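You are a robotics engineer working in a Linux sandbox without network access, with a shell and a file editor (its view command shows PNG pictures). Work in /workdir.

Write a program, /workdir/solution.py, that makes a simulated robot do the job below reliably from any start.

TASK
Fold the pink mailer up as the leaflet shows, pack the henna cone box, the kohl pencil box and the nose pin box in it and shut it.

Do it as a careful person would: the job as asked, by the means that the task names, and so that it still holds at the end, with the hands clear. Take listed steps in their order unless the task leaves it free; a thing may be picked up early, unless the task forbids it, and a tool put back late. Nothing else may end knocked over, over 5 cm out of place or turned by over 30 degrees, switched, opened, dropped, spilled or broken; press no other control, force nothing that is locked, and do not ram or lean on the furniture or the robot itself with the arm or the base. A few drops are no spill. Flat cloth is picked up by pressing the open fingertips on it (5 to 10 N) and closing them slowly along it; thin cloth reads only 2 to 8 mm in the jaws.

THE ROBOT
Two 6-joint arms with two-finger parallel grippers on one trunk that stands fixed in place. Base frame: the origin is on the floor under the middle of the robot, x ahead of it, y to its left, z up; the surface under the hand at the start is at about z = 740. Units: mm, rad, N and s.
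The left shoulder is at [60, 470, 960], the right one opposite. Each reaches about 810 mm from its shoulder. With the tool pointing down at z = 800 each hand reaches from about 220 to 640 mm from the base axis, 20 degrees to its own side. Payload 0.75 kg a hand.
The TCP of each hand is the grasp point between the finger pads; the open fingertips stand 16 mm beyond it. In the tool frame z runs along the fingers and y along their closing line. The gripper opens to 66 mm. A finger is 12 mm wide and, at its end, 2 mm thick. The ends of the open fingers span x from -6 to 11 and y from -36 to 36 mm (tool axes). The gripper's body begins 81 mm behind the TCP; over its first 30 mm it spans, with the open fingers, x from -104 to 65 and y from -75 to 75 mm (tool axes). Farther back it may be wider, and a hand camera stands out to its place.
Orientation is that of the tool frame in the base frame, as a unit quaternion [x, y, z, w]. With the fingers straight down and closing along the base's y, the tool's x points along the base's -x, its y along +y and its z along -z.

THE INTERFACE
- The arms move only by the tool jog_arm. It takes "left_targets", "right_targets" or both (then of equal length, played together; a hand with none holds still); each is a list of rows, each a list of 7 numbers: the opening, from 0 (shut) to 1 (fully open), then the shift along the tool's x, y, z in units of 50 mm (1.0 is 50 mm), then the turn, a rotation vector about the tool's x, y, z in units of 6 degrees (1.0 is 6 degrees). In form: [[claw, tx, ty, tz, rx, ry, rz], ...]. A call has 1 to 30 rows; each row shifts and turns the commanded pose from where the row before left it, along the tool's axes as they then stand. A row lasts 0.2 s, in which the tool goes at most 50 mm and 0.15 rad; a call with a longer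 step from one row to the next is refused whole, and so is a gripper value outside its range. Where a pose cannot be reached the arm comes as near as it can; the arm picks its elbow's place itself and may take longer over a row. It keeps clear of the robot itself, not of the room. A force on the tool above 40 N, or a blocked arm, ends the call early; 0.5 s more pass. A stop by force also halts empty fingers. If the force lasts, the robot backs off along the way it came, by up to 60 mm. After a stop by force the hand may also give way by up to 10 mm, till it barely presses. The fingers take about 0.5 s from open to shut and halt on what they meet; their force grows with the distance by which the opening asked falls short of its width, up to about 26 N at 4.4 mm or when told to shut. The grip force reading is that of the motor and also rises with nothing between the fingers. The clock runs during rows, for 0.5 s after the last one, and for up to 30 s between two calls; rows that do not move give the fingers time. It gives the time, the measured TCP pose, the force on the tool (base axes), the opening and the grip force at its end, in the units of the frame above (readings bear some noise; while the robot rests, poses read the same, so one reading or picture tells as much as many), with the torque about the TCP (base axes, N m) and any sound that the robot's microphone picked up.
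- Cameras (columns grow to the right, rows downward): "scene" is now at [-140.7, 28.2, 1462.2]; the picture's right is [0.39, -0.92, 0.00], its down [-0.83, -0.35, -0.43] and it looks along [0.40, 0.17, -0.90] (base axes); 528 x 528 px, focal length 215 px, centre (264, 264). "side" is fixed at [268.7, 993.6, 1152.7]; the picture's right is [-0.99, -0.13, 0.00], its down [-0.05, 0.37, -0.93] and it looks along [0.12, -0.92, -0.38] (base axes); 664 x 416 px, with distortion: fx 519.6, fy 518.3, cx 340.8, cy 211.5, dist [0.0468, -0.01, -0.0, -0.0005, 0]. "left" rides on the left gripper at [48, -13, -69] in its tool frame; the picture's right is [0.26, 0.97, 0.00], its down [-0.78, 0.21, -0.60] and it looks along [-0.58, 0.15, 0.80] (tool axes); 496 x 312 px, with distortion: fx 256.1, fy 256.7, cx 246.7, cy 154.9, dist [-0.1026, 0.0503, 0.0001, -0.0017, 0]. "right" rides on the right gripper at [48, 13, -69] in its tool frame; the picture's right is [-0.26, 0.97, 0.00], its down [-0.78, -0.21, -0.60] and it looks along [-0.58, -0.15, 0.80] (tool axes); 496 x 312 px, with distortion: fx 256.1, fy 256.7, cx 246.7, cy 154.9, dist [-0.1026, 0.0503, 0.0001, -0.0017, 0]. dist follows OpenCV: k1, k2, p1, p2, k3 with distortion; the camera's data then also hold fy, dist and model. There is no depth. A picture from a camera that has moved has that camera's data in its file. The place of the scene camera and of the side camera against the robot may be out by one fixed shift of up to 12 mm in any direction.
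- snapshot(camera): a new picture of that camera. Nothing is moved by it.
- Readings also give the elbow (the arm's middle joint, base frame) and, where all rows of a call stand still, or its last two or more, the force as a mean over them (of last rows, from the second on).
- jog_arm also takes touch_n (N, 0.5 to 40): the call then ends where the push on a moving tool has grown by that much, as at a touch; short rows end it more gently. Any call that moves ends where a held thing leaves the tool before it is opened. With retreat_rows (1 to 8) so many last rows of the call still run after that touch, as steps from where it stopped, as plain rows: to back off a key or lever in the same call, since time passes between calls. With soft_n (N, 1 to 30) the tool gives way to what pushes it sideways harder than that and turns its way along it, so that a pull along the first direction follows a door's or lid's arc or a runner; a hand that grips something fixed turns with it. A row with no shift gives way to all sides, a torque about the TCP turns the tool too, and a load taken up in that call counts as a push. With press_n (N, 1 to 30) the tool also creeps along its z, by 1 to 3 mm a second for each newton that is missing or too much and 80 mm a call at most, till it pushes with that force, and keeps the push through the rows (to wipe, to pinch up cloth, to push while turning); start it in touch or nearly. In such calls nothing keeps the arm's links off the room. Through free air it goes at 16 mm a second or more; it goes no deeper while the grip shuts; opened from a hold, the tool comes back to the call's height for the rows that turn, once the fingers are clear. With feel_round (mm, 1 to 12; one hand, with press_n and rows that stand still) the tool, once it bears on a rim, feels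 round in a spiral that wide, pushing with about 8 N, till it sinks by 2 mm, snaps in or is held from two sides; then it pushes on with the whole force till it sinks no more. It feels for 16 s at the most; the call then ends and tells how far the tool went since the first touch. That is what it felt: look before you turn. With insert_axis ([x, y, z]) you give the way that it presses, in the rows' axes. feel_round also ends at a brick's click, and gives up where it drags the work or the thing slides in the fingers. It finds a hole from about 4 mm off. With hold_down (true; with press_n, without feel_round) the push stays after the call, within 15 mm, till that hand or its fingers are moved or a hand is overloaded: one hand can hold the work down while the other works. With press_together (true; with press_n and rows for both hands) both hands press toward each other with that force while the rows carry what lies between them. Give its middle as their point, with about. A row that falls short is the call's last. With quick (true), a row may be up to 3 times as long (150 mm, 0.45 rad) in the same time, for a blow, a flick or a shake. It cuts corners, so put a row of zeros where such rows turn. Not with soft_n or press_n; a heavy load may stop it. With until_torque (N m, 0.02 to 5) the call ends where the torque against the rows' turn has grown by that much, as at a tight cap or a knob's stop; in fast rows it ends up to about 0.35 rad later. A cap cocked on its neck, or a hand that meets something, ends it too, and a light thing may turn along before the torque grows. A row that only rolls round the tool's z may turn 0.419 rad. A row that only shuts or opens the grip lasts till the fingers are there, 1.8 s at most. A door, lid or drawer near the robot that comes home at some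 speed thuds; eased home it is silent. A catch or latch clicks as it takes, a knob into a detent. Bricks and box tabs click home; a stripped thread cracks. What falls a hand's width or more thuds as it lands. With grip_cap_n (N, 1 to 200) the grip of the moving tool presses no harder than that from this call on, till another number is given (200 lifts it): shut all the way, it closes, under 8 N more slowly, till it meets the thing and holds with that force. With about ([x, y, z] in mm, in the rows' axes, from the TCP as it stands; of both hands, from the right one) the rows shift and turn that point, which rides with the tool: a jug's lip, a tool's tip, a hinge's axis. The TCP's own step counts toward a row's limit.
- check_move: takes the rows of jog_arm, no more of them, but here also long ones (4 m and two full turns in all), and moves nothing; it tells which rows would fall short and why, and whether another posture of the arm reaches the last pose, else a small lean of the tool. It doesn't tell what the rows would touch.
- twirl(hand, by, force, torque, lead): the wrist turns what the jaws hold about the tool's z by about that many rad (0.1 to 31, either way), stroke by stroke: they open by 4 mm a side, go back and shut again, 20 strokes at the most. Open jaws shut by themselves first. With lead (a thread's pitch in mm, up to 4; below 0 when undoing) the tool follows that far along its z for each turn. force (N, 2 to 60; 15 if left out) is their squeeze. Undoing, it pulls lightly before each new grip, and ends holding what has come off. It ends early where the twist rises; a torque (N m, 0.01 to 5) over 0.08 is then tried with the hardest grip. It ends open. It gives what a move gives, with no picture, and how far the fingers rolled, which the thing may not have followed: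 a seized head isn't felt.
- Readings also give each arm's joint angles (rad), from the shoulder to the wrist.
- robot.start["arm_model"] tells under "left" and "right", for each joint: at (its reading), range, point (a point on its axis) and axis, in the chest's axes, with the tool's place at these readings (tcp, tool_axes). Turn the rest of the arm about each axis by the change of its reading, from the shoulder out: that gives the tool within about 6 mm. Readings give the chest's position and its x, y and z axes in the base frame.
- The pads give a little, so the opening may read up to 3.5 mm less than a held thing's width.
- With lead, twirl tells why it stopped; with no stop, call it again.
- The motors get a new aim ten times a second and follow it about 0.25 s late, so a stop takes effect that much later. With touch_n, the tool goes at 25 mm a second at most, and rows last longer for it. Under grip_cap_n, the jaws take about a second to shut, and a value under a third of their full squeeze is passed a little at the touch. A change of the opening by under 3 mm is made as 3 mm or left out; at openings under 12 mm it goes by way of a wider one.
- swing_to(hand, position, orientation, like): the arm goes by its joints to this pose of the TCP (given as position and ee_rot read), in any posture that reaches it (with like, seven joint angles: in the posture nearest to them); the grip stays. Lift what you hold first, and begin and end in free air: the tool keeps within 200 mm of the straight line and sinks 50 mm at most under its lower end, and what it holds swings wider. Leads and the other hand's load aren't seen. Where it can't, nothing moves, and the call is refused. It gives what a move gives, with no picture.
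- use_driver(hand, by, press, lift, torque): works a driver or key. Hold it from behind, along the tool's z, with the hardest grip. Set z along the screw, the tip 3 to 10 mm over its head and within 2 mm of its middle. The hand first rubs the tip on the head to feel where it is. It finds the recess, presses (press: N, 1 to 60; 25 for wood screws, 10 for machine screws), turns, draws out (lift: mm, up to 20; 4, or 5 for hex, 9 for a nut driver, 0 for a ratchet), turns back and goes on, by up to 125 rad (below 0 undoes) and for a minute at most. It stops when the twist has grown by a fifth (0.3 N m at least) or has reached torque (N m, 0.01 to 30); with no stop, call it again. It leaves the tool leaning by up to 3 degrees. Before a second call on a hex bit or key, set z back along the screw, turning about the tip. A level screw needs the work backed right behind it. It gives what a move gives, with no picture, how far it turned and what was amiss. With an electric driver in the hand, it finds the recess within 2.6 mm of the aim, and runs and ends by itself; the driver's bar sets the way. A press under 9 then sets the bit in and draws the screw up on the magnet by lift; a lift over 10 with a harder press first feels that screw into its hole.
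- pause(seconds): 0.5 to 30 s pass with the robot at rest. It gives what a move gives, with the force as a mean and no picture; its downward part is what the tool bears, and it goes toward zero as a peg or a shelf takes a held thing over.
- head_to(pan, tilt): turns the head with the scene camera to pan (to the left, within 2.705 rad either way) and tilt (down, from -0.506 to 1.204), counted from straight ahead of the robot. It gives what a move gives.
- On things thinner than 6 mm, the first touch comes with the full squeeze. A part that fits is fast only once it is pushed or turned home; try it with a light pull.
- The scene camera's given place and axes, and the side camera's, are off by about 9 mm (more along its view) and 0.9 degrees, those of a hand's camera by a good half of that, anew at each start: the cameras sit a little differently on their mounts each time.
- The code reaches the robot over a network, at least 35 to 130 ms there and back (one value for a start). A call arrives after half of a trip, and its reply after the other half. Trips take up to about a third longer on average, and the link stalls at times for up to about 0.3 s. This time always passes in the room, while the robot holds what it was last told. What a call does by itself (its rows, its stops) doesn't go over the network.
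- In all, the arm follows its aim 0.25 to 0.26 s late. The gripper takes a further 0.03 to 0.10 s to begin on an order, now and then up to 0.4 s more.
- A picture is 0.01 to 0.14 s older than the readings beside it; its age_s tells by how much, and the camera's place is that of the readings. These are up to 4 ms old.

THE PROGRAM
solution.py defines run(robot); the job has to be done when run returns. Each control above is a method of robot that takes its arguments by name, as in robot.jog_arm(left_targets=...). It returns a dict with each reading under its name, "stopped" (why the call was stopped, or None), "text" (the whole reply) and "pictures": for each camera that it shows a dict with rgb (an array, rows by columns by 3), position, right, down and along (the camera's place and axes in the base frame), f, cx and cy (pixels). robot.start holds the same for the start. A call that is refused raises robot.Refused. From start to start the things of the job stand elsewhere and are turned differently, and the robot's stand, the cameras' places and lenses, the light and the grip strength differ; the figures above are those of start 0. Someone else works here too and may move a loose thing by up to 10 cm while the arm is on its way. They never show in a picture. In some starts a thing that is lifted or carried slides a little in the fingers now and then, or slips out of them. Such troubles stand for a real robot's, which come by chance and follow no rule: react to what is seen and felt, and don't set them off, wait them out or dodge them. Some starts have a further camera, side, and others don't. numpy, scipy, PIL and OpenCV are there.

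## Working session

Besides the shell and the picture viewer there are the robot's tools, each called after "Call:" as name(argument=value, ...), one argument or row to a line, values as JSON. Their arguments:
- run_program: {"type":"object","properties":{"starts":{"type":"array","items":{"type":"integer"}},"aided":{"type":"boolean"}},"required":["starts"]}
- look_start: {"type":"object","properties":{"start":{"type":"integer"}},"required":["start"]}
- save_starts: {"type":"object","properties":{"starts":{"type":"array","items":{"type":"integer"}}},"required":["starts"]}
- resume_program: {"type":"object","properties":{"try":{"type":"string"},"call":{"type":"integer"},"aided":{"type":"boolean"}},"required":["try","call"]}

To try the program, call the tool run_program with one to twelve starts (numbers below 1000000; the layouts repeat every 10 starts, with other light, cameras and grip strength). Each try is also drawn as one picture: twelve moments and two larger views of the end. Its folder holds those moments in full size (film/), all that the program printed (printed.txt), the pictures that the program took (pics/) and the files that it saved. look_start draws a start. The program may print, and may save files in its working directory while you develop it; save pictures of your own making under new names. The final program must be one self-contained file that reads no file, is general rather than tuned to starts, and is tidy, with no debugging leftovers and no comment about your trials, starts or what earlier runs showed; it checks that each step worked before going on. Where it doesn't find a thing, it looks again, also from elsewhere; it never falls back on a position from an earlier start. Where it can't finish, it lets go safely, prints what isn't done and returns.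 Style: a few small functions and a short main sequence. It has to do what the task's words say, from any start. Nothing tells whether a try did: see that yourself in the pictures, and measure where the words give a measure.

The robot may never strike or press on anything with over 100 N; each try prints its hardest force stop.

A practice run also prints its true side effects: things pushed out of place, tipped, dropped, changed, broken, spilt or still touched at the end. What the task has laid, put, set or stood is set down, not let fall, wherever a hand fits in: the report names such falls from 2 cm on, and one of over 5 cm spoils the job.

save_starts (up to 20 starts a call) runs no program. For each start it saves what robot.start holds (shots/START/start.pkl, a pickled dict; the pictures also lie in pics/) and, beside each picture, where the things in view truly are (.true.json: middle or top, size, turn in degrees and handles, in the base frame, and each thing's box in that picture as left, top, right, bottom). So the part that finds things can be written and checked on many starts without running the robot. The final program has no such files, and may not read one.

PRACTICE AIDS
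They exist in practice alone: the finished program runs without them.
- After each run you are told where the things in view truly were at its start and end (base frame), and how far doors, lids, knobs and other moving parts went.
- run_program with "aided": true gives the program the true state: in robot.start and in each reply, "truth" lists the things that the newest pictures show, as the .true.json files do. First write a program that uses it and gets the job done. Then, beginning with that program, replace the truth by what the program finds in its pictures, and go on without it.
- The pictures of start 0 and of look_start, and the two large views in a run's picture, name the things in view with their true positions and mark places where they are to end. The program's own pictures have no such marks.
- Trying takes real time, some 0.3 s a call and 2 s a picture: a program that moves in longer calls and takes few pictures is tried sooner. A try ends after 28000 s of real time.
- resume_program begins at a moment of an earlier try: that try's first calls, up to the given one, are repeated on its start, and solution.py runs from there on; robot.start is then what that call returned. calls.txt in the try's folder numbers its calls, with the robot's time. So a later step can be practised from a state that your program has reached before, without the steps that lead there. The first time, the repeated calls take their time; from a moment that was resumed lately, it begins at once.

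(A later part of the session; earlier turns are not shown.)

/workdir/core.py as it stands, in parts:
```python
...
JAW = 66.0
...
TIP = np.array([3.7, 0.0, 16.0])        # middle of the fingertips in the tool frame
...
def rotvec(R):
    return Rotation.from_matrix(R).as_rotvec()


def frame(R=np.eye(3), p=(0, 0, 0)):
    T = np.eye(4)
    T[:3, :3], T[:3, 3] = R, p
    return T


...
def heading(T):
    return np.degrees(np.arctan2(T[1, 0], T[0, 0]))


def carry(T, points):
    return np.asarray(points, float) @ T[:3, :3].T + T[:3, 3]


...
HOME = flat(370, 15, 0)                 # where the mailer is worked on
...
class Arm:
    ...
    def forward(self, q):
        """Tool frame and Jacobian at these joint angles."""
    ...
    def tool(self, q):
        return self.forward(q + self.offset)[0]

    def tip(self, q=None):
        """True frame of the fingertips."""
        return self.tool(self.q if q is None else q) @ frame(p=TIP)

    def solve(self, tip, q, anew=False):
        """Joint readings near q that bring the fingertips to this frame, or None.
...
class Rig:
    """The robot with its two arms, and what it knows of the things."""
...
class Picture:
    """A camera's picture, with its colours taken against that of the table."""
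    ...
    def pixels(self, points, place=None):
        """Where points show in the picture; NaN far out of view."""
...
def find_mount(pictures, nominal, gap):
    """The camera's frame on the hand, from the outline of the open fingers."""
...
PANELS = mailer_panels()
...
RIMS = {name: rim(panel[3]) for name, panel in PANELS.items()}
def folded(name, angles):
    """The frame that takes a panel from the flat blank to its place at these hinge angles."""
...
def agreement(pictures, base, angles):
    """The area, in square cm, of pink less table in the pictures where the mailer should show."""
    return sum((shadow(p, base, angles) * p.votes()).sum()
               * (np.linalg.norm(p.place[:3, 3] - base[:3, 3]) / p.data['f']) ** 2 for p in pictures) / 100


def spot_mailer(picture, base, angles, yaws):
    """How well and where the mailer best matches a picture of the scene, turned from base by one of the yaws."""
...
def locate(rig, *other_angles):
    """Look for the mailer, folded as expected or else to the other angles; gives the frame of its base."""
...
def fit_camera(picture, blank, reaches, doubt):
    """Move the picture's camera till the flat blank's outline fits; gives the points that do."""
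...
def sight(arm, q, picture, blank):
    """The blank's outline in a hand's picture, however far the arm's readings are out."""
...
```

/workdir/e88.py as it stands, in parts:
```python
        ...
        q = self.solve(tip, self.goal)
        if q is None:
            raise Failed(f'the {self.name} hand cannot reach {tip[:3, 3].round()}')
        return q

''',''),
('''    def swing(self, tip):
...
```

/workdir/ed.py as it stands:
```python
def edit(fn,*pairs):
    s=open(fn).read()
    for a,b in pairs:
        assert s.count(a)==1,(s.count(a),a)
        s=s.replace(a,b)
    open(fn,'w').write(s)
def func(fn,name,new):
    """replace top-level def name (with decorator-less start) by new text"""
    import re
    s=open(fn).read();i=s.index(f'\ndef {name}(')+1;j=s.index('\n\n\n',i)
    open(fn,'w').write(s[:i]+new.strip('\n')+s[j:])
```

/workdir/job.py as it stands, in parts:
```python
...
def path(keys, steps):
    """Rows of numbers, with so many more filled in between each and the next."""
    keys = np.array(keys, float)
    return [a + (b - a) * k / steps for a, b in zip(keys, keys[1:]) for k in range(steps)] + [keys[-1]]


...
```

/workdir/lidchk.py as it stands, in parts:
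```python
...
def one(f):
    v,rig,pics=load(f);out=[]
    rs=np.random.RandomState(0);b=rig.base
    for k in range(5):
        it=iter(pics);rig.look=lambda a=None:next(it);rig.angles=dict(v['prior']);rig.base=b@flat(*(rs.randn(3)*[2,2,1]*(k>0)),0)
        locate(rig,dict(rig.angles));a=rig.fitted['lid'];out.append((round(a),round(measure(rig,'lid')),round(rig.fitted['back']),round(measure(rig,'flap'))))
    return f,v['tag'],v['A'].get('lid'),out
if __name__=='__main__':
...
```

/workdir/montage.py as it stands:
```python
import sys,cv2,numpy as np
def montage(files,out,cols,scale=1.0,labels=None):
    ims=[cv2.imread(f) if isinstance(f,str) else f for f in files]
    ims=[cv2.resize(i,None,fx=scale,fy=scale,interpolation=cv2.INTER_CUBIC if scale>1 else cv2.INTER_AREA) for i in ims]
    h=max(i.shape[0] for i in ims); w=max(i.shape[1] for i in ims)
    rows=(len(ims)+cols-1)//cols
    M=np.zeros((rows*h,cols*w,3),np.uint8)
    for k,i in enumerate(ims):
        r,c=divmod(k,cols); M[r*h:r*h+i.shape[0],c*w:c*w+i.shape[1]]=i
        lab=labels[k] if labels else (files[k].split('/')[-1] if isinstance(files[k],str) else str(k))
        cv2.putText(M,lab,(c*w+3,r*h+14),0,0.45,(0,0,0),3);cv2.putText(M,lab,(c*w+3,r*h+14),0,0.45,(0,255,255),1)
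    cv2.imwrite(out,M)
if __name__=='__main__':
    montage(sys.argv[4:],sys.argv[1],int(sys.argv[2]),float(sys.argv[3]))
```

View /workdir/v/m.png

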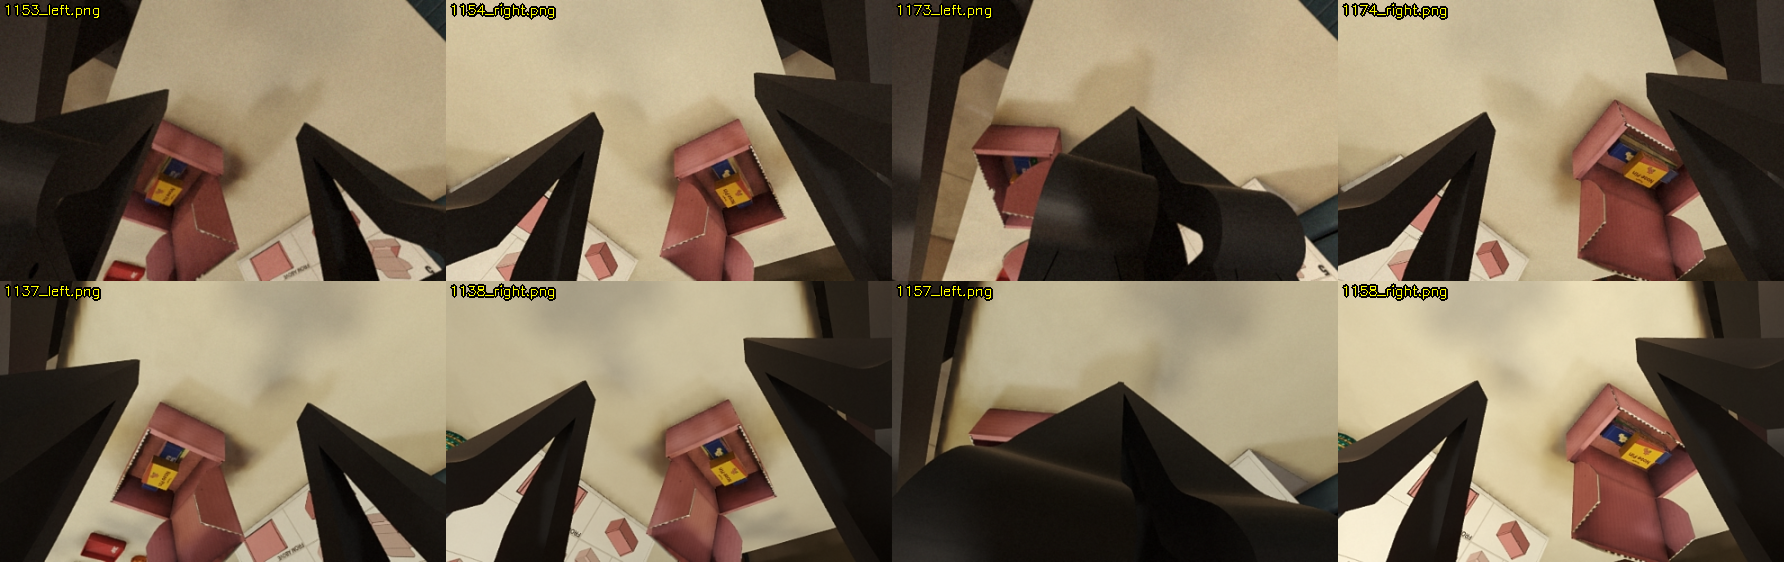

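```bash
cd /workdir; cat t38.py; echo ------; cat dev.py; echo ------; cat devsol.py; echo -----; cat runs/103_start80/solution.py; cat runs/104_start118/pics/1173_left.json
```

```text
import json,glob,sys,cv2,numpy as np,sol_102 as S
from montage import montage
np.set_printoptions(precision=1,suppress=True)
def load(f,white=None):
    d=json.load(open(f[:-4]+'.json')); d['rgb']=cv2.imread(f)[...,::-1].copy()
    return S.Picture(d,white)
num=lambda p:int(p.split('/')[-1].split('_')[0])
def white(run,cam): return load(sorted([g for g in glob.glob(f'{run}/pics/*_{cam}.png') if num(g)>0],key=num)[0]).white
n0='henna cone box'
if __name__=='__main__':
  ims=[];labs=[]
  for run in ('runs/102_start103','runs/101_start93','runs/102_start104'):
    n={num(f):f for f in glob.glob(run+'/pics/*.png')}
    ks=[k for k in sorted(n) if k>780 and 'left' in n[k] and k-1 not in n and k+1 not in n][:2]
    held=[k for k in sorted(n) if k>ks[1] and 'left' in n[k]][0]
    w=white(run,'left'); a,b,c=(load(n[k],w) for k in (*ks,held))
    m,box=S.spot_box(a,n0,740,30)[0]; print(run,ks,round(m,1),box[:2,3],round(S.heading(box)))
    blob=max(S.colour_blobs(b,n0,.5),key=len)
    P=S.carry(np.linalg.inv(box),b.on_level(blob,758)); print('  hover: extent in box frame',P.min(0),P.max(0),'camera',S.carry(np.linalg.inv(box),b.place[:3,3]))
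    for k,p in zip((*ks,held),(a,b,c)):
        im=cv2.imread(n[k])
        if p is not c:
            for t in np.linspace(-.5,.5,26):
                for q in p.pixels(S.carry(box,[(125*t,20,18),(125*t,-20,18),(62.5,40*t,18),(-62.5,40*t,18)])):
                    if np.isfinite(q).all(): cv2.circle(im,tuple(int(v) for v in q),1,(0,0,255),-1)
        ims.append(im);labs.append(f'{run[-3:]} {k}')
  montage(ims,'/tmp/m.png',3,0.85,labs)
------
from core import *
import pickle
np.set_printoptions(precision=1,suppress=True,linewidth=200)
SHORT={'left':'L','right':'R','front':'F','back':'B','ear':'e','wall':'','outer':'o','inner':'i','top':'t','lid':'lid','wing':'w','tuck':'','flap':'flap'}
N=[0]
TN={'front wall':'front','back wall':'back','lid':'lid','lid tuck flap':'flap','tuck flap':'flap'}
for w,s_ in (('left',1),('right',-1)):
    TN.update({f'{w} outer wall':('outer',s_),f'{w} wall top':('top',s_),f'{w} inner wall':('inner',s_),f'{w} front ear':('front ear',s_),f'{w} back ear':('back ear',s_),f'{w} lid wing':('wing',s_)})
def short(n): return n if isinstance(n,str) else 'LR'[n[1]<0]+''.join(w[0] for w in n[0].split())
def truth(rig,cams=('side',),tag=None,known={}):
    T=dict(known)
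    for c in cams:
        r=rig.robot.snapshot(camera=c)
        for t in r.get('truth',[]): T[t['name']]=t
        if tag and c==cams[0]: N[0]+=1;cv2.imwrite(f's{N[0]:03d}_{tag}_{c}.jpg',r['pictures'][c]['rgb'][:,:,::-1])
    A={TN[n[12:]]:t['now'] for n,t in T.items() if 'now' in t and n.startswith('pink')}
    P,Q=[],[]
    for n,t in T.items():
        if 'now' in t and n.startswith('pink'):
            k=TN[n[12:]];par,piv,ax,out=PANELS[k]
            if par=='base': P.append((*piv,1.5));Q.append(t['pivot'])
    m=T.get('pink mailer');B=None
    if m: P.append((0,0,1.5));Q.append(m['centre'])
    for n,t in T.items():
        if 'now' in t and n.startswith('pink'):
            k=TN[n[12:]];par,piv,ax,out=PANELS[k]
            if par!='base' and par in A and (PANELS[par][0]=='base' or PANELS[par][0] in A):
                pv={'wing':(172.5,piv[1]),'front ear':(-88.7,piv[1]),'back ear':(88.7,piv[1])}.get(k[0],piv)
                if k[0] not in ('wing','front ear','back ear'): P.append(carry(folded(par,A),(*pv,1.5)));Q.append(t['pivot'])
    if len(P)>=2 or m:
        P=np.array(P);Q=np.array(Q);f=least_squares(lambda x:np.r_[(carry(flat(*x),P)-Q)[:,:2].ravel(),(x[2]-m['yaw']-90) if m else 0],[*Q.mean(0)[:2],0]);B=flat(*f.x)
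    rig.A,rig.T=A,T
    return B,A
def fmt(A,names=None): return ' '.join(f'{short(k)}={v:.0f}' for k,v in A.items() if (abs(v)>=0.6 if names is None else short(k) in names.split()))
def pose(B): return None if B is None else np.array([*B[:2,3],np.degrees(np.arctan2(B[1,0],B[0,0]))])

def cam(rig): return 'side' if 'side' in rig.robot.start['pictures'] else 'scene'
def peek(rig,tag,names=None):
    B,A=truth(rig,(cam(rig),),tag.replace(' ','_'));print(f'[{N[0]}]',tag,pose(B),fmt(A,names) if names else news(rig,A),'F',*[a.force.round().astype(int) for a in rig.arms],'gap',*[round(a.gap) for a in rig.arms]);return B
Rig.peek=peek
LAST={}
def news(rig,A):
    out={k:v for k,v in A.items() if abs(v-LAST.get(k,0))>=2};LAST.update(out);return ' '.join(f'{short(k)}={v:.0f}' for k,v in out.items())
K=[0];SEEN={};ERR=[]
def seen(rig,name,reply,picture):
    for t in reply.get('truth',[]): SEEN[t['name']]=t
Rig.seen=seen
def box(rig,name,T):
    t=SEEN.get(name)
    print('box',name[:5],pose(T),*(('err',pose(T)[:2]-t['centre'][:2],round((pose(T)[2]-t['yaw']+90)%180-90),'tilt',t['tilt']) if t else ()))
Rig.box=box
def where(): return '.'.join(f.name for f in traceback.extract_stack() if f.filename.endswith('job.py') and f.name not in ('run','achieve'))
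def state(rig): return {**{k:v for k,v in rig.__dict__.items() if k not in ('robot','reply','pictures')},'surveys':[0]*len(rig.surveys)}
def record(rig,B,A):
    K[0]+=1
    pickle.dump(dict(tag=where(),B=B,A=A,fit=(rig.base,rig.fitted),prior=dict(rig.angles),pics=[dict(data={**p.data,'rgb':cv2.imencode('.png',p.data['rgb'])[1]},place=p.place,white=p.white) for p in rig.pictures],
        arms=[dict(tip=a.tip(),gap=a.gap,force=a.force,q=a.q) for a in rig.arms],clock=rig.reply['clock'],state=state(rig)),open(f'view{K[0]:03d}.pkl','wb'))
import builtins
real=builtins.print
def watch():
    import core,boxes,job,dev
    def to_file(*a):
        real(*a,file=open('log.txt','a'))
        if str(a[0]).startswith(('Stopped','The mailer')): real(*a)
    for m in (core,boxes,job,dev): m.print=to_file
    def locate(rig,*o):
        SEEN.clear();before=rig.base;B=core.locate(rig,*o);T,A=truth(rig,(),known=SEEN);SEEN.clear();record(rig,T,A)
        if T is not None:
            ERR.append(pose(B)-pose(T));d=ERR[-1]-np.median(ERR[-9:],0)
            if np.abs(d).max()>2.5: print('LOC',K[0],where(),d)
        elif not near(before,B,8): print('JUMP',K[0],where(),pose(before),pose(B))
        return B
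    def measure(rig,h):
        a=core.measure(rig,h);t=rig.A.get(h);print('meas',K[0],short(h),round(a),t);return a
    job.locate,job.measure=locate,measure
    jog=Rig.jog
    def traced(rig,rows,**o):
        r=jog(rig,rows,**o);t=rig.reply['text'];I=np.linalg.inv(rig.base)
        st=[f for f in traceback.extract_stack() if f.filename.endswith('job.py') and f.name not in ('run','achieve')]
        real(f"{rig.reply['clock']:.1f}",'.'.join(f.name for f in st[-2:])+(f':{st[-1].lineno}' if st else ''),''.join(a.name[0] for a in rows),
             *[' '.join(f'{x:.0f}' for x in carry(I,a.tip()[:3,3]))+' F'+','.join(f'{x:.0f}' for x in a.force)+f' g{a.gap:.0f} |' for a in rig.arms],
             'STOP '+r[:70] if r else '','CLICK' if 'click' in t else '',t[t.index('out of reach')-12:][:190] if 'out of reach' in t else '',file=open('trace.txt','a'))
        return r
    Rig.jog=traced
def mark(rig,tag):
    rig.peek('== '+tag);print('   at',pose(rig.base),'err',np.median(ERR[-9:],0) if ERR else '','t',round(rig.reply['clock']))
    c=rig.robot.pause(seconds=0.5)['clock']
    pickle.dump((c,state(rig)),open(f'state_{tag}.pkl','wb'))
Rig.mark=mark
def resume(robot,run,tag):
    import glob
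    rig=Rig.__new__(Rig);rig.robot=robot;rig.__dict__.update(pickle.load(open(glob.glob(f'/workdir/runs/{run}*')[0]+f'/state_{tag}.pkl','rb'))[1]);return rig
------
import sys; sys.path.insert(0,'/workdir')
import dev, job
def run(robot):
    dev.watch(); job.run(robot)
-----
import sys; sys.path.insert(0,'/workdir')
import dev, job, pickle, glob
from job import *
def run(robot):
    dev.watch()
    rig=dev.resume(robot,'095_start80','fold_wings');early=dev.resume(robot,'095_start80','lay_out')
    rig.missed=frame();rig.lid_home=False
    for arm,e in zip(rig.arms,early.arms): arm.lag=e.lag;arm.read(robot.start);arm.goal=arm.q;rig.jump(arm,above(parked(arm),20))
    park(rig);job.locate(rig)
    wrong={'henna cone box':[45,-25],'kohl pencil box':[-30,30],'nose pin box':[22]}
    find=job.find_box
    def stale(rig,name):
        arm,box=find(rig,name)
        d=wrong[name].pop(0) if wrong[name] else 0
        job.print('SHIFT',name,d)
        return arm,box@frame(p=(d,0,0))
    job.find_box=stale
    press,cut=job.press_lid,[1]
    def short(rig,arm):
        if cut:
            cut.pop();rig.push(arm,[on_lid(rig,a) for a in (72,80)],pace=4,stride=1);raise Stopped('test')
        job.print('SECOND PRESS');press(rig,arm)
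    job.press_lid=short
    job.pack(rig);job.shut(rig);print('done')
{"position": [306.7, 327.1, 1043.6], "right": [0.8892, 0.4563, -0.0329], "down": [0.3848, -0.7071, 0.5933], "along": [0.2475, -0.5402, -0.8043], "f": 256.1, "cx": 246.7, "cy": 154.9, "fy": 256.7, "dist": [-0.1026, 0.0503, 0.0001, -0.0017, 0], "model": "radial", "age_s": 0.045}
```

```bash
cd /workdir; a=runs/104_start115/pics; ls $a | grep png | sort -n | tail -45 | tr '\n' ' '; python montage.py v/m.png 3 1.2 $a/429_left.png $a/430_right.png $a/428_scene.png $a/505_left.png $a/506_right.png $a/504_scene.png
```

```text
314_scene.png 315_left.png 316_right.png 317_scene.png 318_left.png 319_right.png 335_scene.png 336_left.png 337_right.png 353_scene.png 354_left.png 355_right.png 362_scene.png 363_left.png 364_right.png 370_scene.png 371_left.png 372_right.png 377_scene.png 378_left.png 379_right.png 389_scene.png 390_left.png 391_right.png 392_scene.png 393_left.png 394_right.png 409_scene.png 410_left.png 411_right.png 428_scene.png 429_left.png 430_right.png 447_scene.png 448_left.png 449_right.png 466_scene.png 467_left.png 468_right.png 485_scene.png 486_left.png 487_right.png 504_scene.png 505_left.png 506_right.png 
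```

View /workdir/v/m.png

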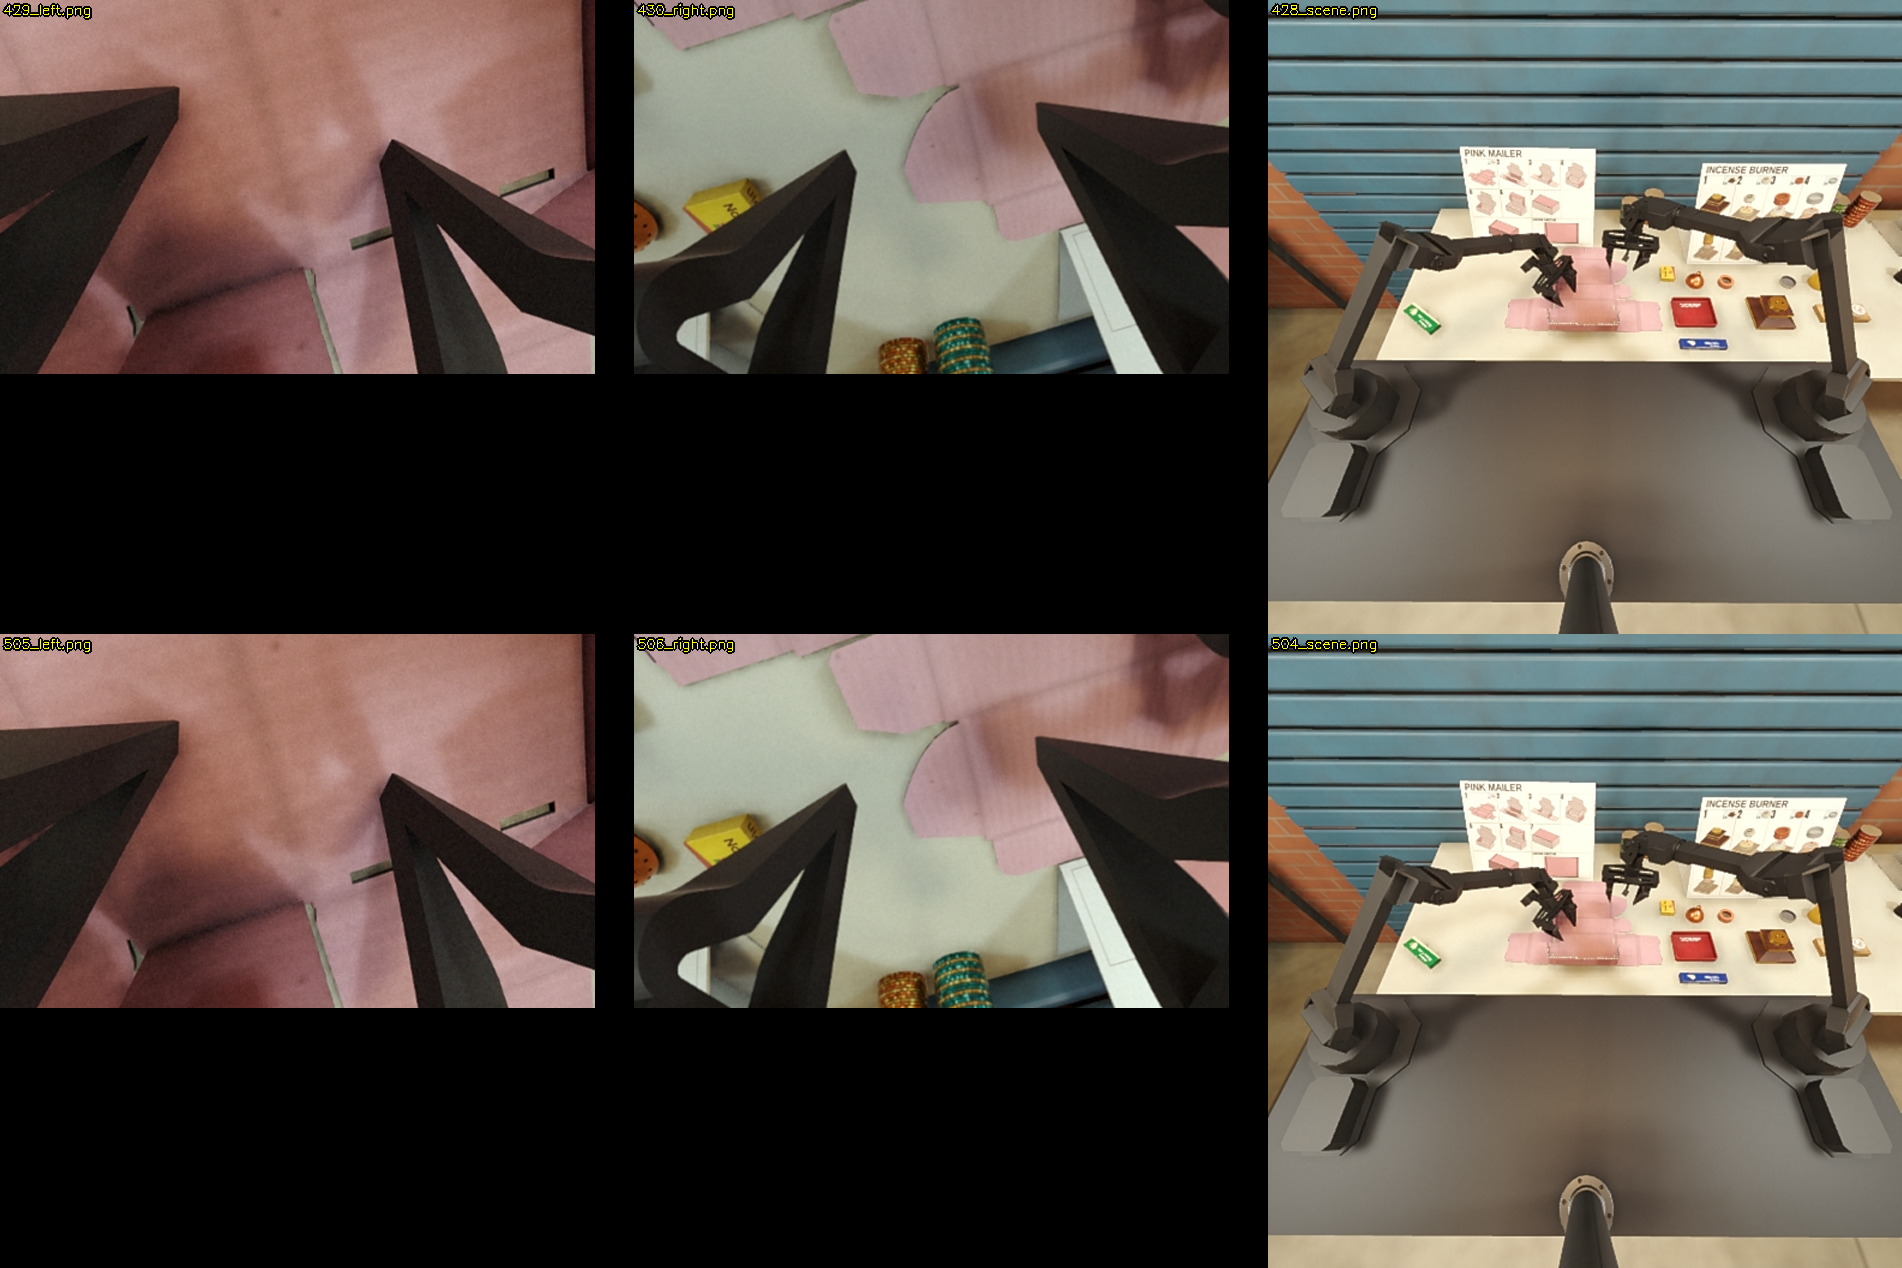

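Call:
save_starts(
  starts=[115,118,121],
)

```text
shots/115: start.pkl, pics/000_scene.true.json, pics/000_right.true.json, pics/000_left.true.json, pics/000_side.true.json
shots/118: start.pkl, pics/000_scene.true.json, pics/000_right.true.json, pics/000_left.true.json, pics/000_side.true.json
shots/121: start.pkl, pics/000_scene.true.json, pics/000_right.true.json, pics/000_left.true.json, pics/000_side.true.json
```

```bash
cd /workdir; ls runs/104_start115/pics | grep png | sort -n | head -150 | sed 's/.png//' | tr '\n' ' '; cat montage.py
```

```text
000_left 000_right 000_scene 000_side 006_scene 007_left 009_left 012_left 015_left 018_left 020_left 023_right 025_right 028_right 031_right 034_right 036_right 040_scene 043_scene 044_left 045_right 047_scene 048_left 049_right 053_left 056_scene 057_left 058_right 060_scene 061_left 062_right 066_right 070_right 085_scene 086_left 087_right 091_right 094_scene 095_left 096_right 098_scene 099_left 100_right 104_right 110_right 126_scene 127_left 128_right 132_right 134_scene 135_left 136_right 143_scene 144_left 145_right 156_scene 157_left 158_right 160_scene 161_left 163_left 165_left 168_left 170_left 172_left 175_right 177_right 179_right 182_right 184_right 186_right 189_scene 191_scene 192_left 193_right 199_scene 200_left 201_right 211_scene 212_left 213_right 217_scene 218_left 219_right 224_scene 225_left 226_right 227_scene 228_left 229_right 241_scene 242_left 243_right 258_scene 259_left 260_right 278_scene 279_left 280_right 287_scene 288_left 289_right 294_scene 295_left 296_right 301_scene 302_left 303_right 314_scene 315_left 316_right 317_scene 318_left 319_right 335_scene 336_left 337_right 353_scene 354_left 355_right 362_scene 363_left 364_right 370_scene 371_left 372_right 377_scene 378_left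 379_right 389_scene 390_left 391_right 392_scene 393_left 394_right 409_scene 410_left 411_right 428_scene 429_left 430_right 447_scene 448_left 449_right 466_scene 467_left 468_right 485_scene 486_left 487_right import sys,cv2,numpy as np
def montage(files,out,cols,scale=1.0,labels=None):
    ims=[cv2.imread(f) if isinstance(f,str) else f for f in files]
    ims=[cv2.resize(i,None,fx=scale,fy=scale,interpolation=cv2.INTER_CUBIC if scale>1 else cv2.INTER_AREA) for i in ims]
    h=max(i.shape[0] for i in ims); w=max(i.shape[1] for i in ims)
    rows=(len(ims)+cols-1)//cols
    M=np.zeros((rows*h,cols*w,3),np.uint8)
    for k,i in enumerate(ims):
        r,c=divmod(k,cols); M[r*h:r*h+i.shape[0],c*w:c*w+i.shape[1]]=i
        lab=labels[k] if labels else (files[k].split('/')[-1] if isinstance(files[k],str) else str(k))
        cv2.putText(M,lab,(c*w+3,r*h+14),0,0.45,(0,0,0),3);cv2.putText(M,lab,(c*w+3,r*h+14),0,0.45,(0,255,255),1)
    cv2.imwrite(out,M)
if __name__=='__main__':
    montage(sys.argv[4:],sys.argv[1],int(sys.argv[2]),float(sys.argv[3]))
```

```bash
cd /workdir; cat > recal.py <<'E'
import json,glob,sys,pickle,re,os
from job import *
import core
np.set_printoptions(precision=1,suppress=True,linewidth=200)
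Rig.seen=lambda *a:None
num=lambda p:int(p.split('/')[-1].split('_')[0])
class R: pass
class Replay:
    def __init__(s,run):
        s.dir=glob.glob(f'/workdir/runs/{run}')[0]; st=s.dir.split('start')[-1]
        r=R(); r.start=pickle.load(open(f'/workdir/shots/{st}/start.pkl','rb')); s.rig=rig=Rig(r)
        s.files={num(f):f for f in glob.glob(s.dir+'/pics/*.png') if num(f)>0}
        s.ks=sorted(s.files); s.cam={k:s.files[k].split('_')[-1][:-4] for k in s.ks}
        s.nom={a.name:np.linalg.inv(a.forward(a.q)[0])@Picture(r.start['pictures'][a.name],np.float32([1,1,1])).place for a in rig.arms}
        s.arm={a.name:a for a in rig.arms}
        for c in ('scene','left','right'): s.load(next(k for k in s.ks if s.cam[k]==c))
        f=s.dir+'/cal.pkl'
        if os.path.exists(f):
            c=pickle.load(open(f,'rb')); rig.head=c['head']; rig.base=c['base']
            for a in rig.arms: a.offset,a.mount=c[a.name]
        else:
            s.calibrate(); pickle.dump(dict(head=rig.head,base=rig.base,whites=rig.whites,**{a.name:(a.offset,a.mount) for a in rig.arms}),open(f,'wb'))
    def load(s,k):
        f=s.files[k]; d=json.load(open(f[:-4]+'.json')); d['rgb']=cv2.imread(f)[...,::-1].copy()
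        p=Picture(d,s.rig.whites.get(s.cam[k])); s.rig.whites[s.cam[k]]=p.white; return p
    def q(s,k,p):
        a=s.arm[s.cam[k]]; o=a.offset; a.offset=np.zeros(6); rg=a.range; a.range=rg+[-1,1]
        q=a.solve(p.place@np.linalg.inv(s.nom[a.name])@frame(p=TIP),a.zero,anew=True); a.offset=o; a.range=rg; return q
    def look(s,k):
        p=s.load(k)
        if s.cam[k]=='scene':
            if s.rig.head is not None: p.place=s.rig.head
        else:
            a=s.arm[s.cam[k]]; a.q=s.q(k,p)
            if a.mount is not None: p.place=a.tool(a.q)@a.mount
        return p
    def calibrate(s):
        rig=s.rig; seq=''.join(s.cam[k][0] for k in s.ks)
        for m in re.finditer('llllllrrrrrrs(?!llllll)',seq):
            ks=s.ks[m.start():m.end()]; views=[]
            for a,kk in zip(rig.arms,(ks[:6],ks[6:12])):
                v=[]
                for k in kk: p=s.look(k); v.append((a,a.q,p))
                if a.mount is None: a.mount=find_mount([x[2] for x in v],s.nom[a.name],JAW)
                views+=v
            p=s.look(ks[12]); blank=spot_mailer(p,HOME,{},range(-180,180,3))[1]
            rig.surveys.append((blank,[sight(*v,blank) for v in views])); rig.base=calibrate(rig)
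            fit_camera(p,rig.base,(8,4,3,3),np.array([9,9,9,3,3,3])); rig.head=p.place
def pose(B): return np.array([*B[:2,3],heading(B)])
def draw(p,base,angles,tips=(),scale=1):
    im=cv2.resize(np.uint8(p.rgb[...,::-1]),None,fx=scale,fy=scale,interpolation=cv2.INTER_CUBIC)
    for n in PANELS:
        for q in p.pixels(carry(base@folded(n,angles),RIMS[n][0])):
            if np.isfinite(q).all(): cv2.circle(im,tuple(int(v*scale) for v in q),1,(255,0,0),-1)
    for t in tips:
        q=p.pixels([t])[0]
        if np.isfinite(q).all(): cv2.circle(im,tuple(int(v*scale) for v in q),3,(0,255,0),1)
    return im
if __name__=='__main__':
    for run in sys.argv[1:]: r=Replay(run); print(run,pose(r.rig.base))
E
time (python recal.py 104_start115 & python recal.py 104_start118 104_start121; wait)
```

```text
calibrate [ 1.7  0.5 -0.4 -5.9 -3.9 17.4 -0.2 -0.  -0.7 -0.9 -0.4  0.1 -3.1 -0.6  0.9  9.4 -6.   1.5 -0.4 -0.2 -0.1 -0.1 -0.2  0.2 -6.1 -9.5  0.8] [222, 148, 130, 112, 119, 145, 241, 180, 208, 92, 149, 161] 0.46380520974373707
calibrate [ 1.5  0.5 -0.4 -5.9 -3.9 17.4 -0.2  0.1 -0.2  0.1  0.  -0.1 -3.1 -0.4  0.6  9.3 -6.   1.2 -0.2 -0.1 -0.1 -0.1  0.2  0.1 -5.9 -9.   0.8 -0.6 -2.2  1.5] [242, 182, 176, 134, 141, 174, 257, 175, 201, 119, 140, 175] 0.4104502803789508
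104_start118 [375.3  17.8  -1.5]
calibrate [ -0.6  -1.    0.3   6.2  -0.7  11.1  -0.5   0.4   0.1   0.    0.2  -0.3  -1.6  -0.1  -0.9   2.6   5.2  -0.6  -0.1  -0.1  -0.4   0.1   0.4   0.   -4.  -13.3  -0.1] [217, 204, 176, 42, 164, 167, 231, 153, 136, 88, 84, 160] 0.520720351853859
calibrate [ -0.8  -0.6   0.1   6.3  -0.6  10.8  -0.1   0.   -0.7  -0.1   0.1  -0.1  -1.5  -0.1  -0.7   2.7   4.9  -0.7  -0.5  -0.2  -0.2  -0.2   0.3   0.1  -3.8 -13.   -0.1  -0.7   4.1  -1.1] [271, 169, 186, 124, 138, 169, 278, 154, 177, 118, 131, 163] 0.5320413591375419
104_start121 [371.1  16.    1.9]Traceback (most recent call last):
  File "/workdir/recal.py", line 60, in <module>
    for run in sys.argv[1:]: r=Replay(run); print(run,pose(r.rig.base))
                               ~~~~~~^^^^^
  File "/workdir/recal.py", line 22, in __init__
    s.calibrate(); pickle.dump(dict(head=rig.head,base=rig.base,whites=rig.whites,**{a.name:(a.offset,a.mount) for a in rig.arms}),open(f,'wb'))
    ~~~~~~~~~~~^^
  File "/workdir/recal.py", line 47, in calibrate
    rig.surveys.append((blank,[sight(*v,blank) for v in views])); rig.base=calibrate(rig)
                               ~~~~~^^^^^^^^^^
  File "/workdir/core.py", line 722, in sight
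    picture.place = arm.tool(q) @ arm.mount
                    ~~~~~~~~^^^
  File "/workdir/core.py", line 151, in tool
    return self.forward(q + self.offset)[0]
                        ~~^~~~~~~~~~~~~
TypeError: unsupported operand type(s) for +: 'NoneType' and 'float'

real	0m27.085s
user	0m36.314s
sys	0m0.720s
```

```bash
cd /workdir; python - <<'E'
from ed import edit
edit('recal.py',("q=a.solve(p.place@np.linalg.inv(s.nom[a.name])@frame(p=TIP),a.zero,anew=True); a.offset=o","""rs=np.random.RandomState(0)
        for n in range(30):
            q=a.solve(p.place@np.linalg.inv(s.nom[a.name])@frame(p=TIP),a.zero+rs.randn(6)*0.5*(n>0),anew=True)
            if q is not None: break
        a.offset=o"""))
E
python recal.py 104_start115
cat > t41.py <<'E'
from recal import *
from montage import montage
r=Replay('104_start115'); rig=r.rig
A={'front':83,('front ear',1):84,('back ear',1):87,('front ear',-1):84}
ims=[];labs=[]
def loc(k,angles,show=False):
    ks=[j for j in (k,k+1,k+2) if j in r.cam and (j==k or r.cam[j]!='scene')]
    ps={r.cam[j]:r.look(j) for j in ks}
    rig.look=lambda arm=None: ps[arm.name if arm else 'scene']
    rig.angles=dict(angles); b=rig.base; B=locate(rig)
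    print(k,pose(B),{h:round(v) for h,v in rig.fitted.items() if abs(v)>3},[carry(np.linalg.inv(B),a.tip()[:3,3]) for a in rig.arms],round(agreement(rig.pictures,B,rig.fitted)))
    if show:
        for n in ('scene','right'): ims.append(draw(ps[n],B,rig.fitted,[a.tip()[:3,3] for a in rig.arms],2)[(250 if n=='scene' else 0):][:624]); labs.append(str(k))
for k in (191,199,211,217,224,227,241,258): loc(k,{})
for k in (278,287,294,301): loc(k,{'front':83})
for k in (314,317,335): loc(k,{'front':83,('front ear',1):84})
for k in (353,362,370,377): loc(k,{'front':83,('front ear',1):84,('back ear',1):87})
for k in (389,392,409,428,447,466,485,504): loc(k,A,k in (392,409,504))
montage(ims,'v/m.png',2,0.8,labs)
E
python t41.py
```

```text
Traceback (most recent call last):
  File "/workdir/recal.py", line 64, in <module>
    for run in sys.argv[1:]: r=Replay(run); print(run,pose(r.rig.base))
                               ~~~~~~^^^^^
  File "/workdir/recal.py", line 22, in __init__
    s.calibrate(); pickle.dump(dict(head=rig.head,base=rig.base,whites=rig.whites,**{a.name:(a.offset,a.mount) for a in rig.arms}),open(f,'wb'))
    ~~~~~~~~~~~^^
  File "/workdir/recal.py", line 51, in calibrate
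    rig.surveys.append((blank,[sight(*v,blank) for v in views])); rig.base=calibrate(rig)
                               ~~~~~^^^^^^^^^^
  File "/workdir/core.py", line 722, in sight
    picture.place = arm.tool(q) @ arm.mount
                    ~~~~~~~~^^^
  File "/workdir/core.py", line 151, in tool
    return self.forward(q + self.offset)[0]
                        ~~^~~~~~~~~~~~~
TypeError: unsupported operand type(s) for +: 'NoneType' and 'float'
Traceback (most recent call last):
  File "/workdir/t41.py", line 3, in <module>
    r=Replay('104_start115'); rig=r.rig
  File "/workdir/recal.py", line 22, in __init__
    s.calibrate(); pickle.dump(dict(head=rig.head,base=rig.base,whites=rig.whites,**{a.name:(a.offset,a.mount) for a in rig.arms}),open(f,'wb'))
    ~~~~~~~~~~~^^
  File "/workdir/recal.py", line 51, in calibrate
    rig.surveys.append((blank,[sight(*v,blank) for v in views])); rig.base=calibrate(rig)
                               ~~~~~^^^^^^^^^^
  File "/workdir/core.py", line 722, in sight
    picture.place = arm.tool(q) @ arm.mount
                    ~~~~~~~~^^^
  File "/workdir/core.py", line 151, in tool
    return self.forward(q + self.offset)[0]
                        ~~^~~~~~~~~~~~~
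TypeError: unsupported operand type(s) for +: 'NoneType' and 'float'
```

View /workdir/v/m.png

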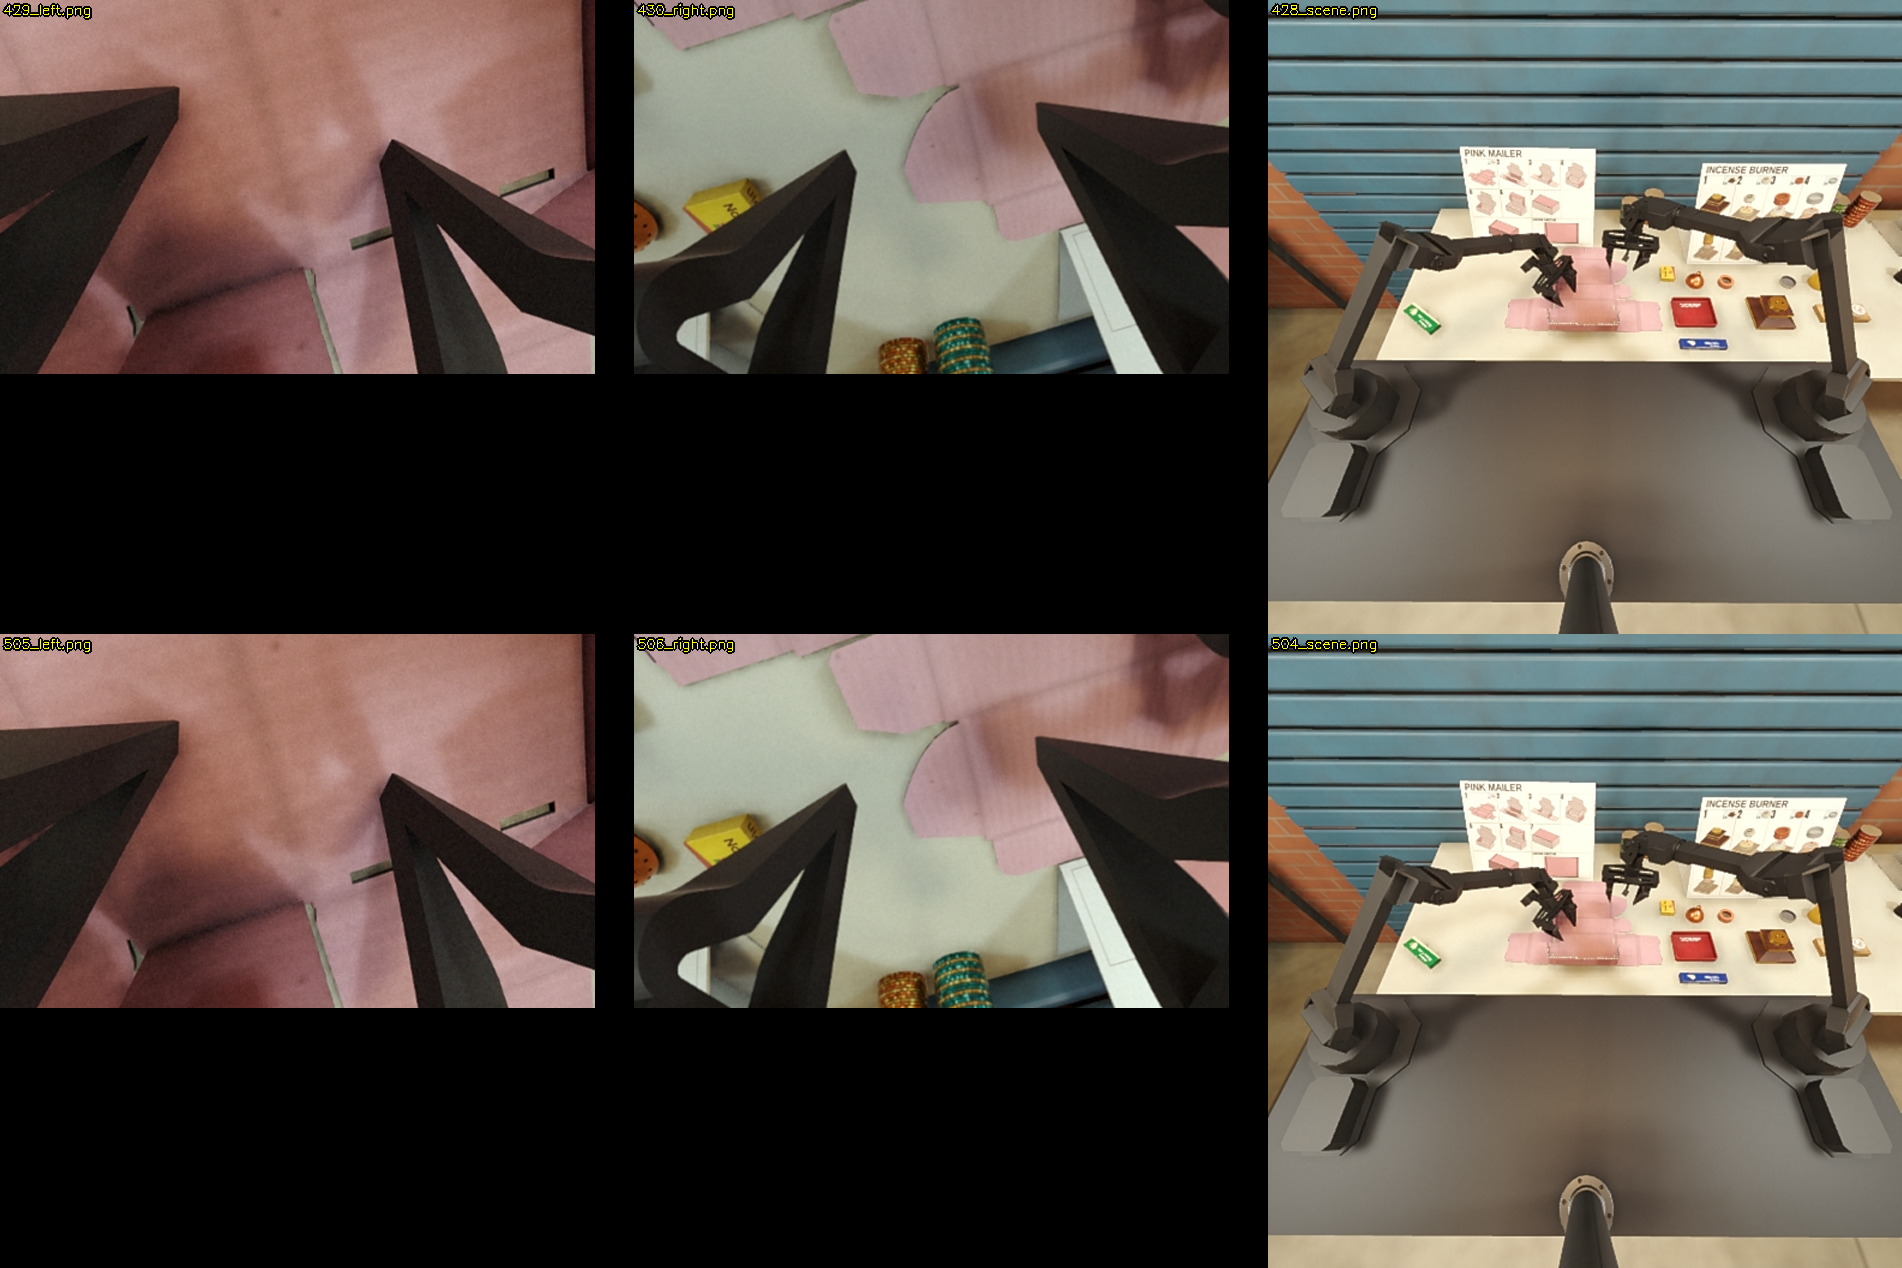

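```bash
cd /workdir; python - <<'E'
from ed import edit
edit('recal.py',("        a.offset=o; a.range=rg; return q","""        if q is None:
            W=p.place@np.linalg.inv(s.nom[a.name])
            def res(q): T=a.forward(q)[0]; return np.r_[W[:3,3]-T[:3,3],200*rotvec(W[:3,:3]@T[:3,:3].T)]
            f=least_squares(res,a.zero); q=f.x; print('IK',k,q,f.fun)
        a.offset=o; a.range=rg; return q"""))
E
python recal.py 104_start115 && python t41.py
```

```text
IK 36 [ 1.   1.2  0.2  0.   1.8 -0.3] [ 0.  0.  0. -0.  0.  0.]
calibrate [-3.6 -0.8  0.8  6.1  2.9 -4.1 -0.1  0.3 -0.3  0.6  0.  -0.2  0.3 -0.7  0.9  2.4 -4.8 -4.7  0.1  0.1 -0.2  0.2  0.2 -0.1 17.4 -2.   0.3] [206, 192, 207, 48, 139, 158, 225, 166, 142, 91, 96, 136] 0.41066448131221095
calibrate [-3.8 -0.3  0.4  6.   3.  -4.1 -0.1  0.1 -0.5  0.   0.1 -0.   0.3 -0.4  0.7  2.2 -5.  -4.6 -0.   0.1 -0.4 -0.   0.1 -0.2 18.  -2.2  0.3 -0.8 -0.5  0.2] [254, 169, 188, 119, 128, 166, 242, 175, 184, 128, 141, 170] 0.4052434821831693
104_start115 [367.2  23.5   0.2]
191 [366.8  23.5   0.2] {} [array([-39.4, 259.9, 221.1]), array([ -39.2, -279.8,  220.9])] 2644
199 [367.2  23.7   0.2] {} [array([ 24.8, 122.8,  10.5]), array([  25.2, -120.9,   12.8])] 1557
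211 [370.9  14.2  -0.7] {} [array([-45.8, 271.2, 220.3]), array([ -38.4, -271.1,  220.4])] 2640
217 [371.   14.1  -0.7] {} [array([-46.1, 272.3, 220.6]), array([ 50. , -30.9,  92.1])] 2349
224 [370.9  13.8  -0.7] {} [array([-46.1, 272.6, 220.6]), array([ 51.3, -30.7,   6.8])] 2017
227 [370.9  13.8  -0.7] {} [array([-46.2, 272.5, 220.6]), array([ 51.3, -30.7,   6.8])] 2023
241 [372.6  13.6  -0.9] {} [array([-87.2,  19.4,  35. ]), array([ 50.6, -31.2,   6.8])] 1000
258 [373.7  13.2  -0.9] {'front': 7} [array([-94.3,  18.5,  79.2]), array([ 49.9, -31.3,   6.8])] 1064
278 [372.8  12.6  -1. ] {'front': 86} [array([-59.2,  19.1,  38.1]), array([ 51.3, -31.6,   6.7])] 785
287 [372.7  12.3  -1.1] {'front': 90} [array([-84.8,  18.6, 100.2]), array([ 51.6, -31.3,   6.7])] 822
294 [371.2  11.2  -0.9] {'front': 83} [array([-83.2,  20. , 100.3]), array([ 51.2, -45.4, 114.2])] 1137
301 [370.7  10.7  -0.9] {'front': 89} [array([-82.8,  20.5, 100.3]), array([ 52.5, -45.4,   5.4])] 808
314 [370.6  10.4  -0.8] {'front': 74, ('front ear', 1): 85} [array([-26.4, 125.6, 108.2]), array([ 52.3, -45.7,   5.4])] 1430
317 [370.5  10.4  -0.8] {'front': 75, ('front ear', 1): 85} [array([-26.3, 125.6, 108.1]), array([ 52.3, -45.8,   5.4])] 1428
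335 [371.6  10.1  -1.7] {'front': 79, ('front ear', 1): 84} [array([ 83.7, 122.4,  80.1]), array([ 52.6, -46.3,   5.5])] 1200
353 [371.1   9.4  -1.5] {'front': 80, ('front ear', 1): 84, ('back ear', 1): 87} [array([86.5, 98. , 34.4]), array([ 52.6, -46.4,   5.3])] 1016
362 [371.1   9.6  -1.5] {'front': 79, ('front ear', 1): 84, ('back ear', 1): 92} [array([ 85.5, 120.1,  98.6]), array([ 52.6, -46.7,   5.3])] 1132
370 [369.2   8.3  -1.6] {'front': 78, ('front ear', 1): 86, ('back ear', 1): 93} [array([ 52.9,  42.9, 111.8]), array([ 53.8, -44. , 113.6])] 1737
377 [369.2   8.3  -1.6] {'front': 78, ('front ear', 1): 84, ('back ear', 1): 87} [array([51.9, 46.6,  4.7]), array([ 53.8, -44. , 113.6])] 1420
389 [369.2   8.3  -1.5] {'front': 79, ('front ear', 1): 85, ('front ear', -1): 81, ('back ear', 1): 94} [array([52. , 46.9,  4.6]), array([ -28.8, -124.3,  108.1])] 1436
392 [369.2   8.4  -1.5] {'front': 79, ('front ear', 1): 85, ('front ear', -1): 81, ('back ear', 1): 94} [array([52. , 46.8,  4.6]), array([ -28.8, -124.5,  108.1])] 1443
409 [370.5   9.   -0.6] {'front': 84, ('front ear', 1): 84, ('front ear', -1): 84, ('back ear', 1): 87} [array([52.1, 47.2,  4.5]), array([  84.6, -123.3,   81.4])] 1193
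428 [370.5   8.8  -0.6] {'front': 84, ('front ear', 1): 84, ('front ear', -1): 84, ('back ear', 1): 87} [array([52.2, 47.4,  4.5]), array([ 100.3, -108.9,   96.3])] 1195
447 [370.4   8.7  -0.6] {'front': 84, ('front ear', 1): 84, ('front ear', -1): 84, ('back ear', 1): 87} [array([52.1, 47.5,  4.8]), array([ 100.1, -109.3,   97.4])] 1207
466 [370.4   8.9  -0.6] {'front': 84, ('front ear', 1): 84, ('front ear', -1): 84, ('back ear', 1): 87} [array([52.1, 47.3,  4.8]), array([  98.7, -109. ,   97.5])] 1207
485 [370.4   8.7  -0.6] {'front': 84, ('front ear', 1): 84, ('front ear', -1): 84, ('back ear', 1): 87} [array([52.1, 47.5,  4.8]), array([ 100. , -107.5,  100. ])] 1208
504 [370.4   8.6  -0.6] {'front': 84, ('front ear', 1): 84, ('front ear', -1): 84, ('back ear', 1): 87} [array([52.1, 47.6,  4.8]), array([  98.9, -108.3,   96.7])] 1210
```

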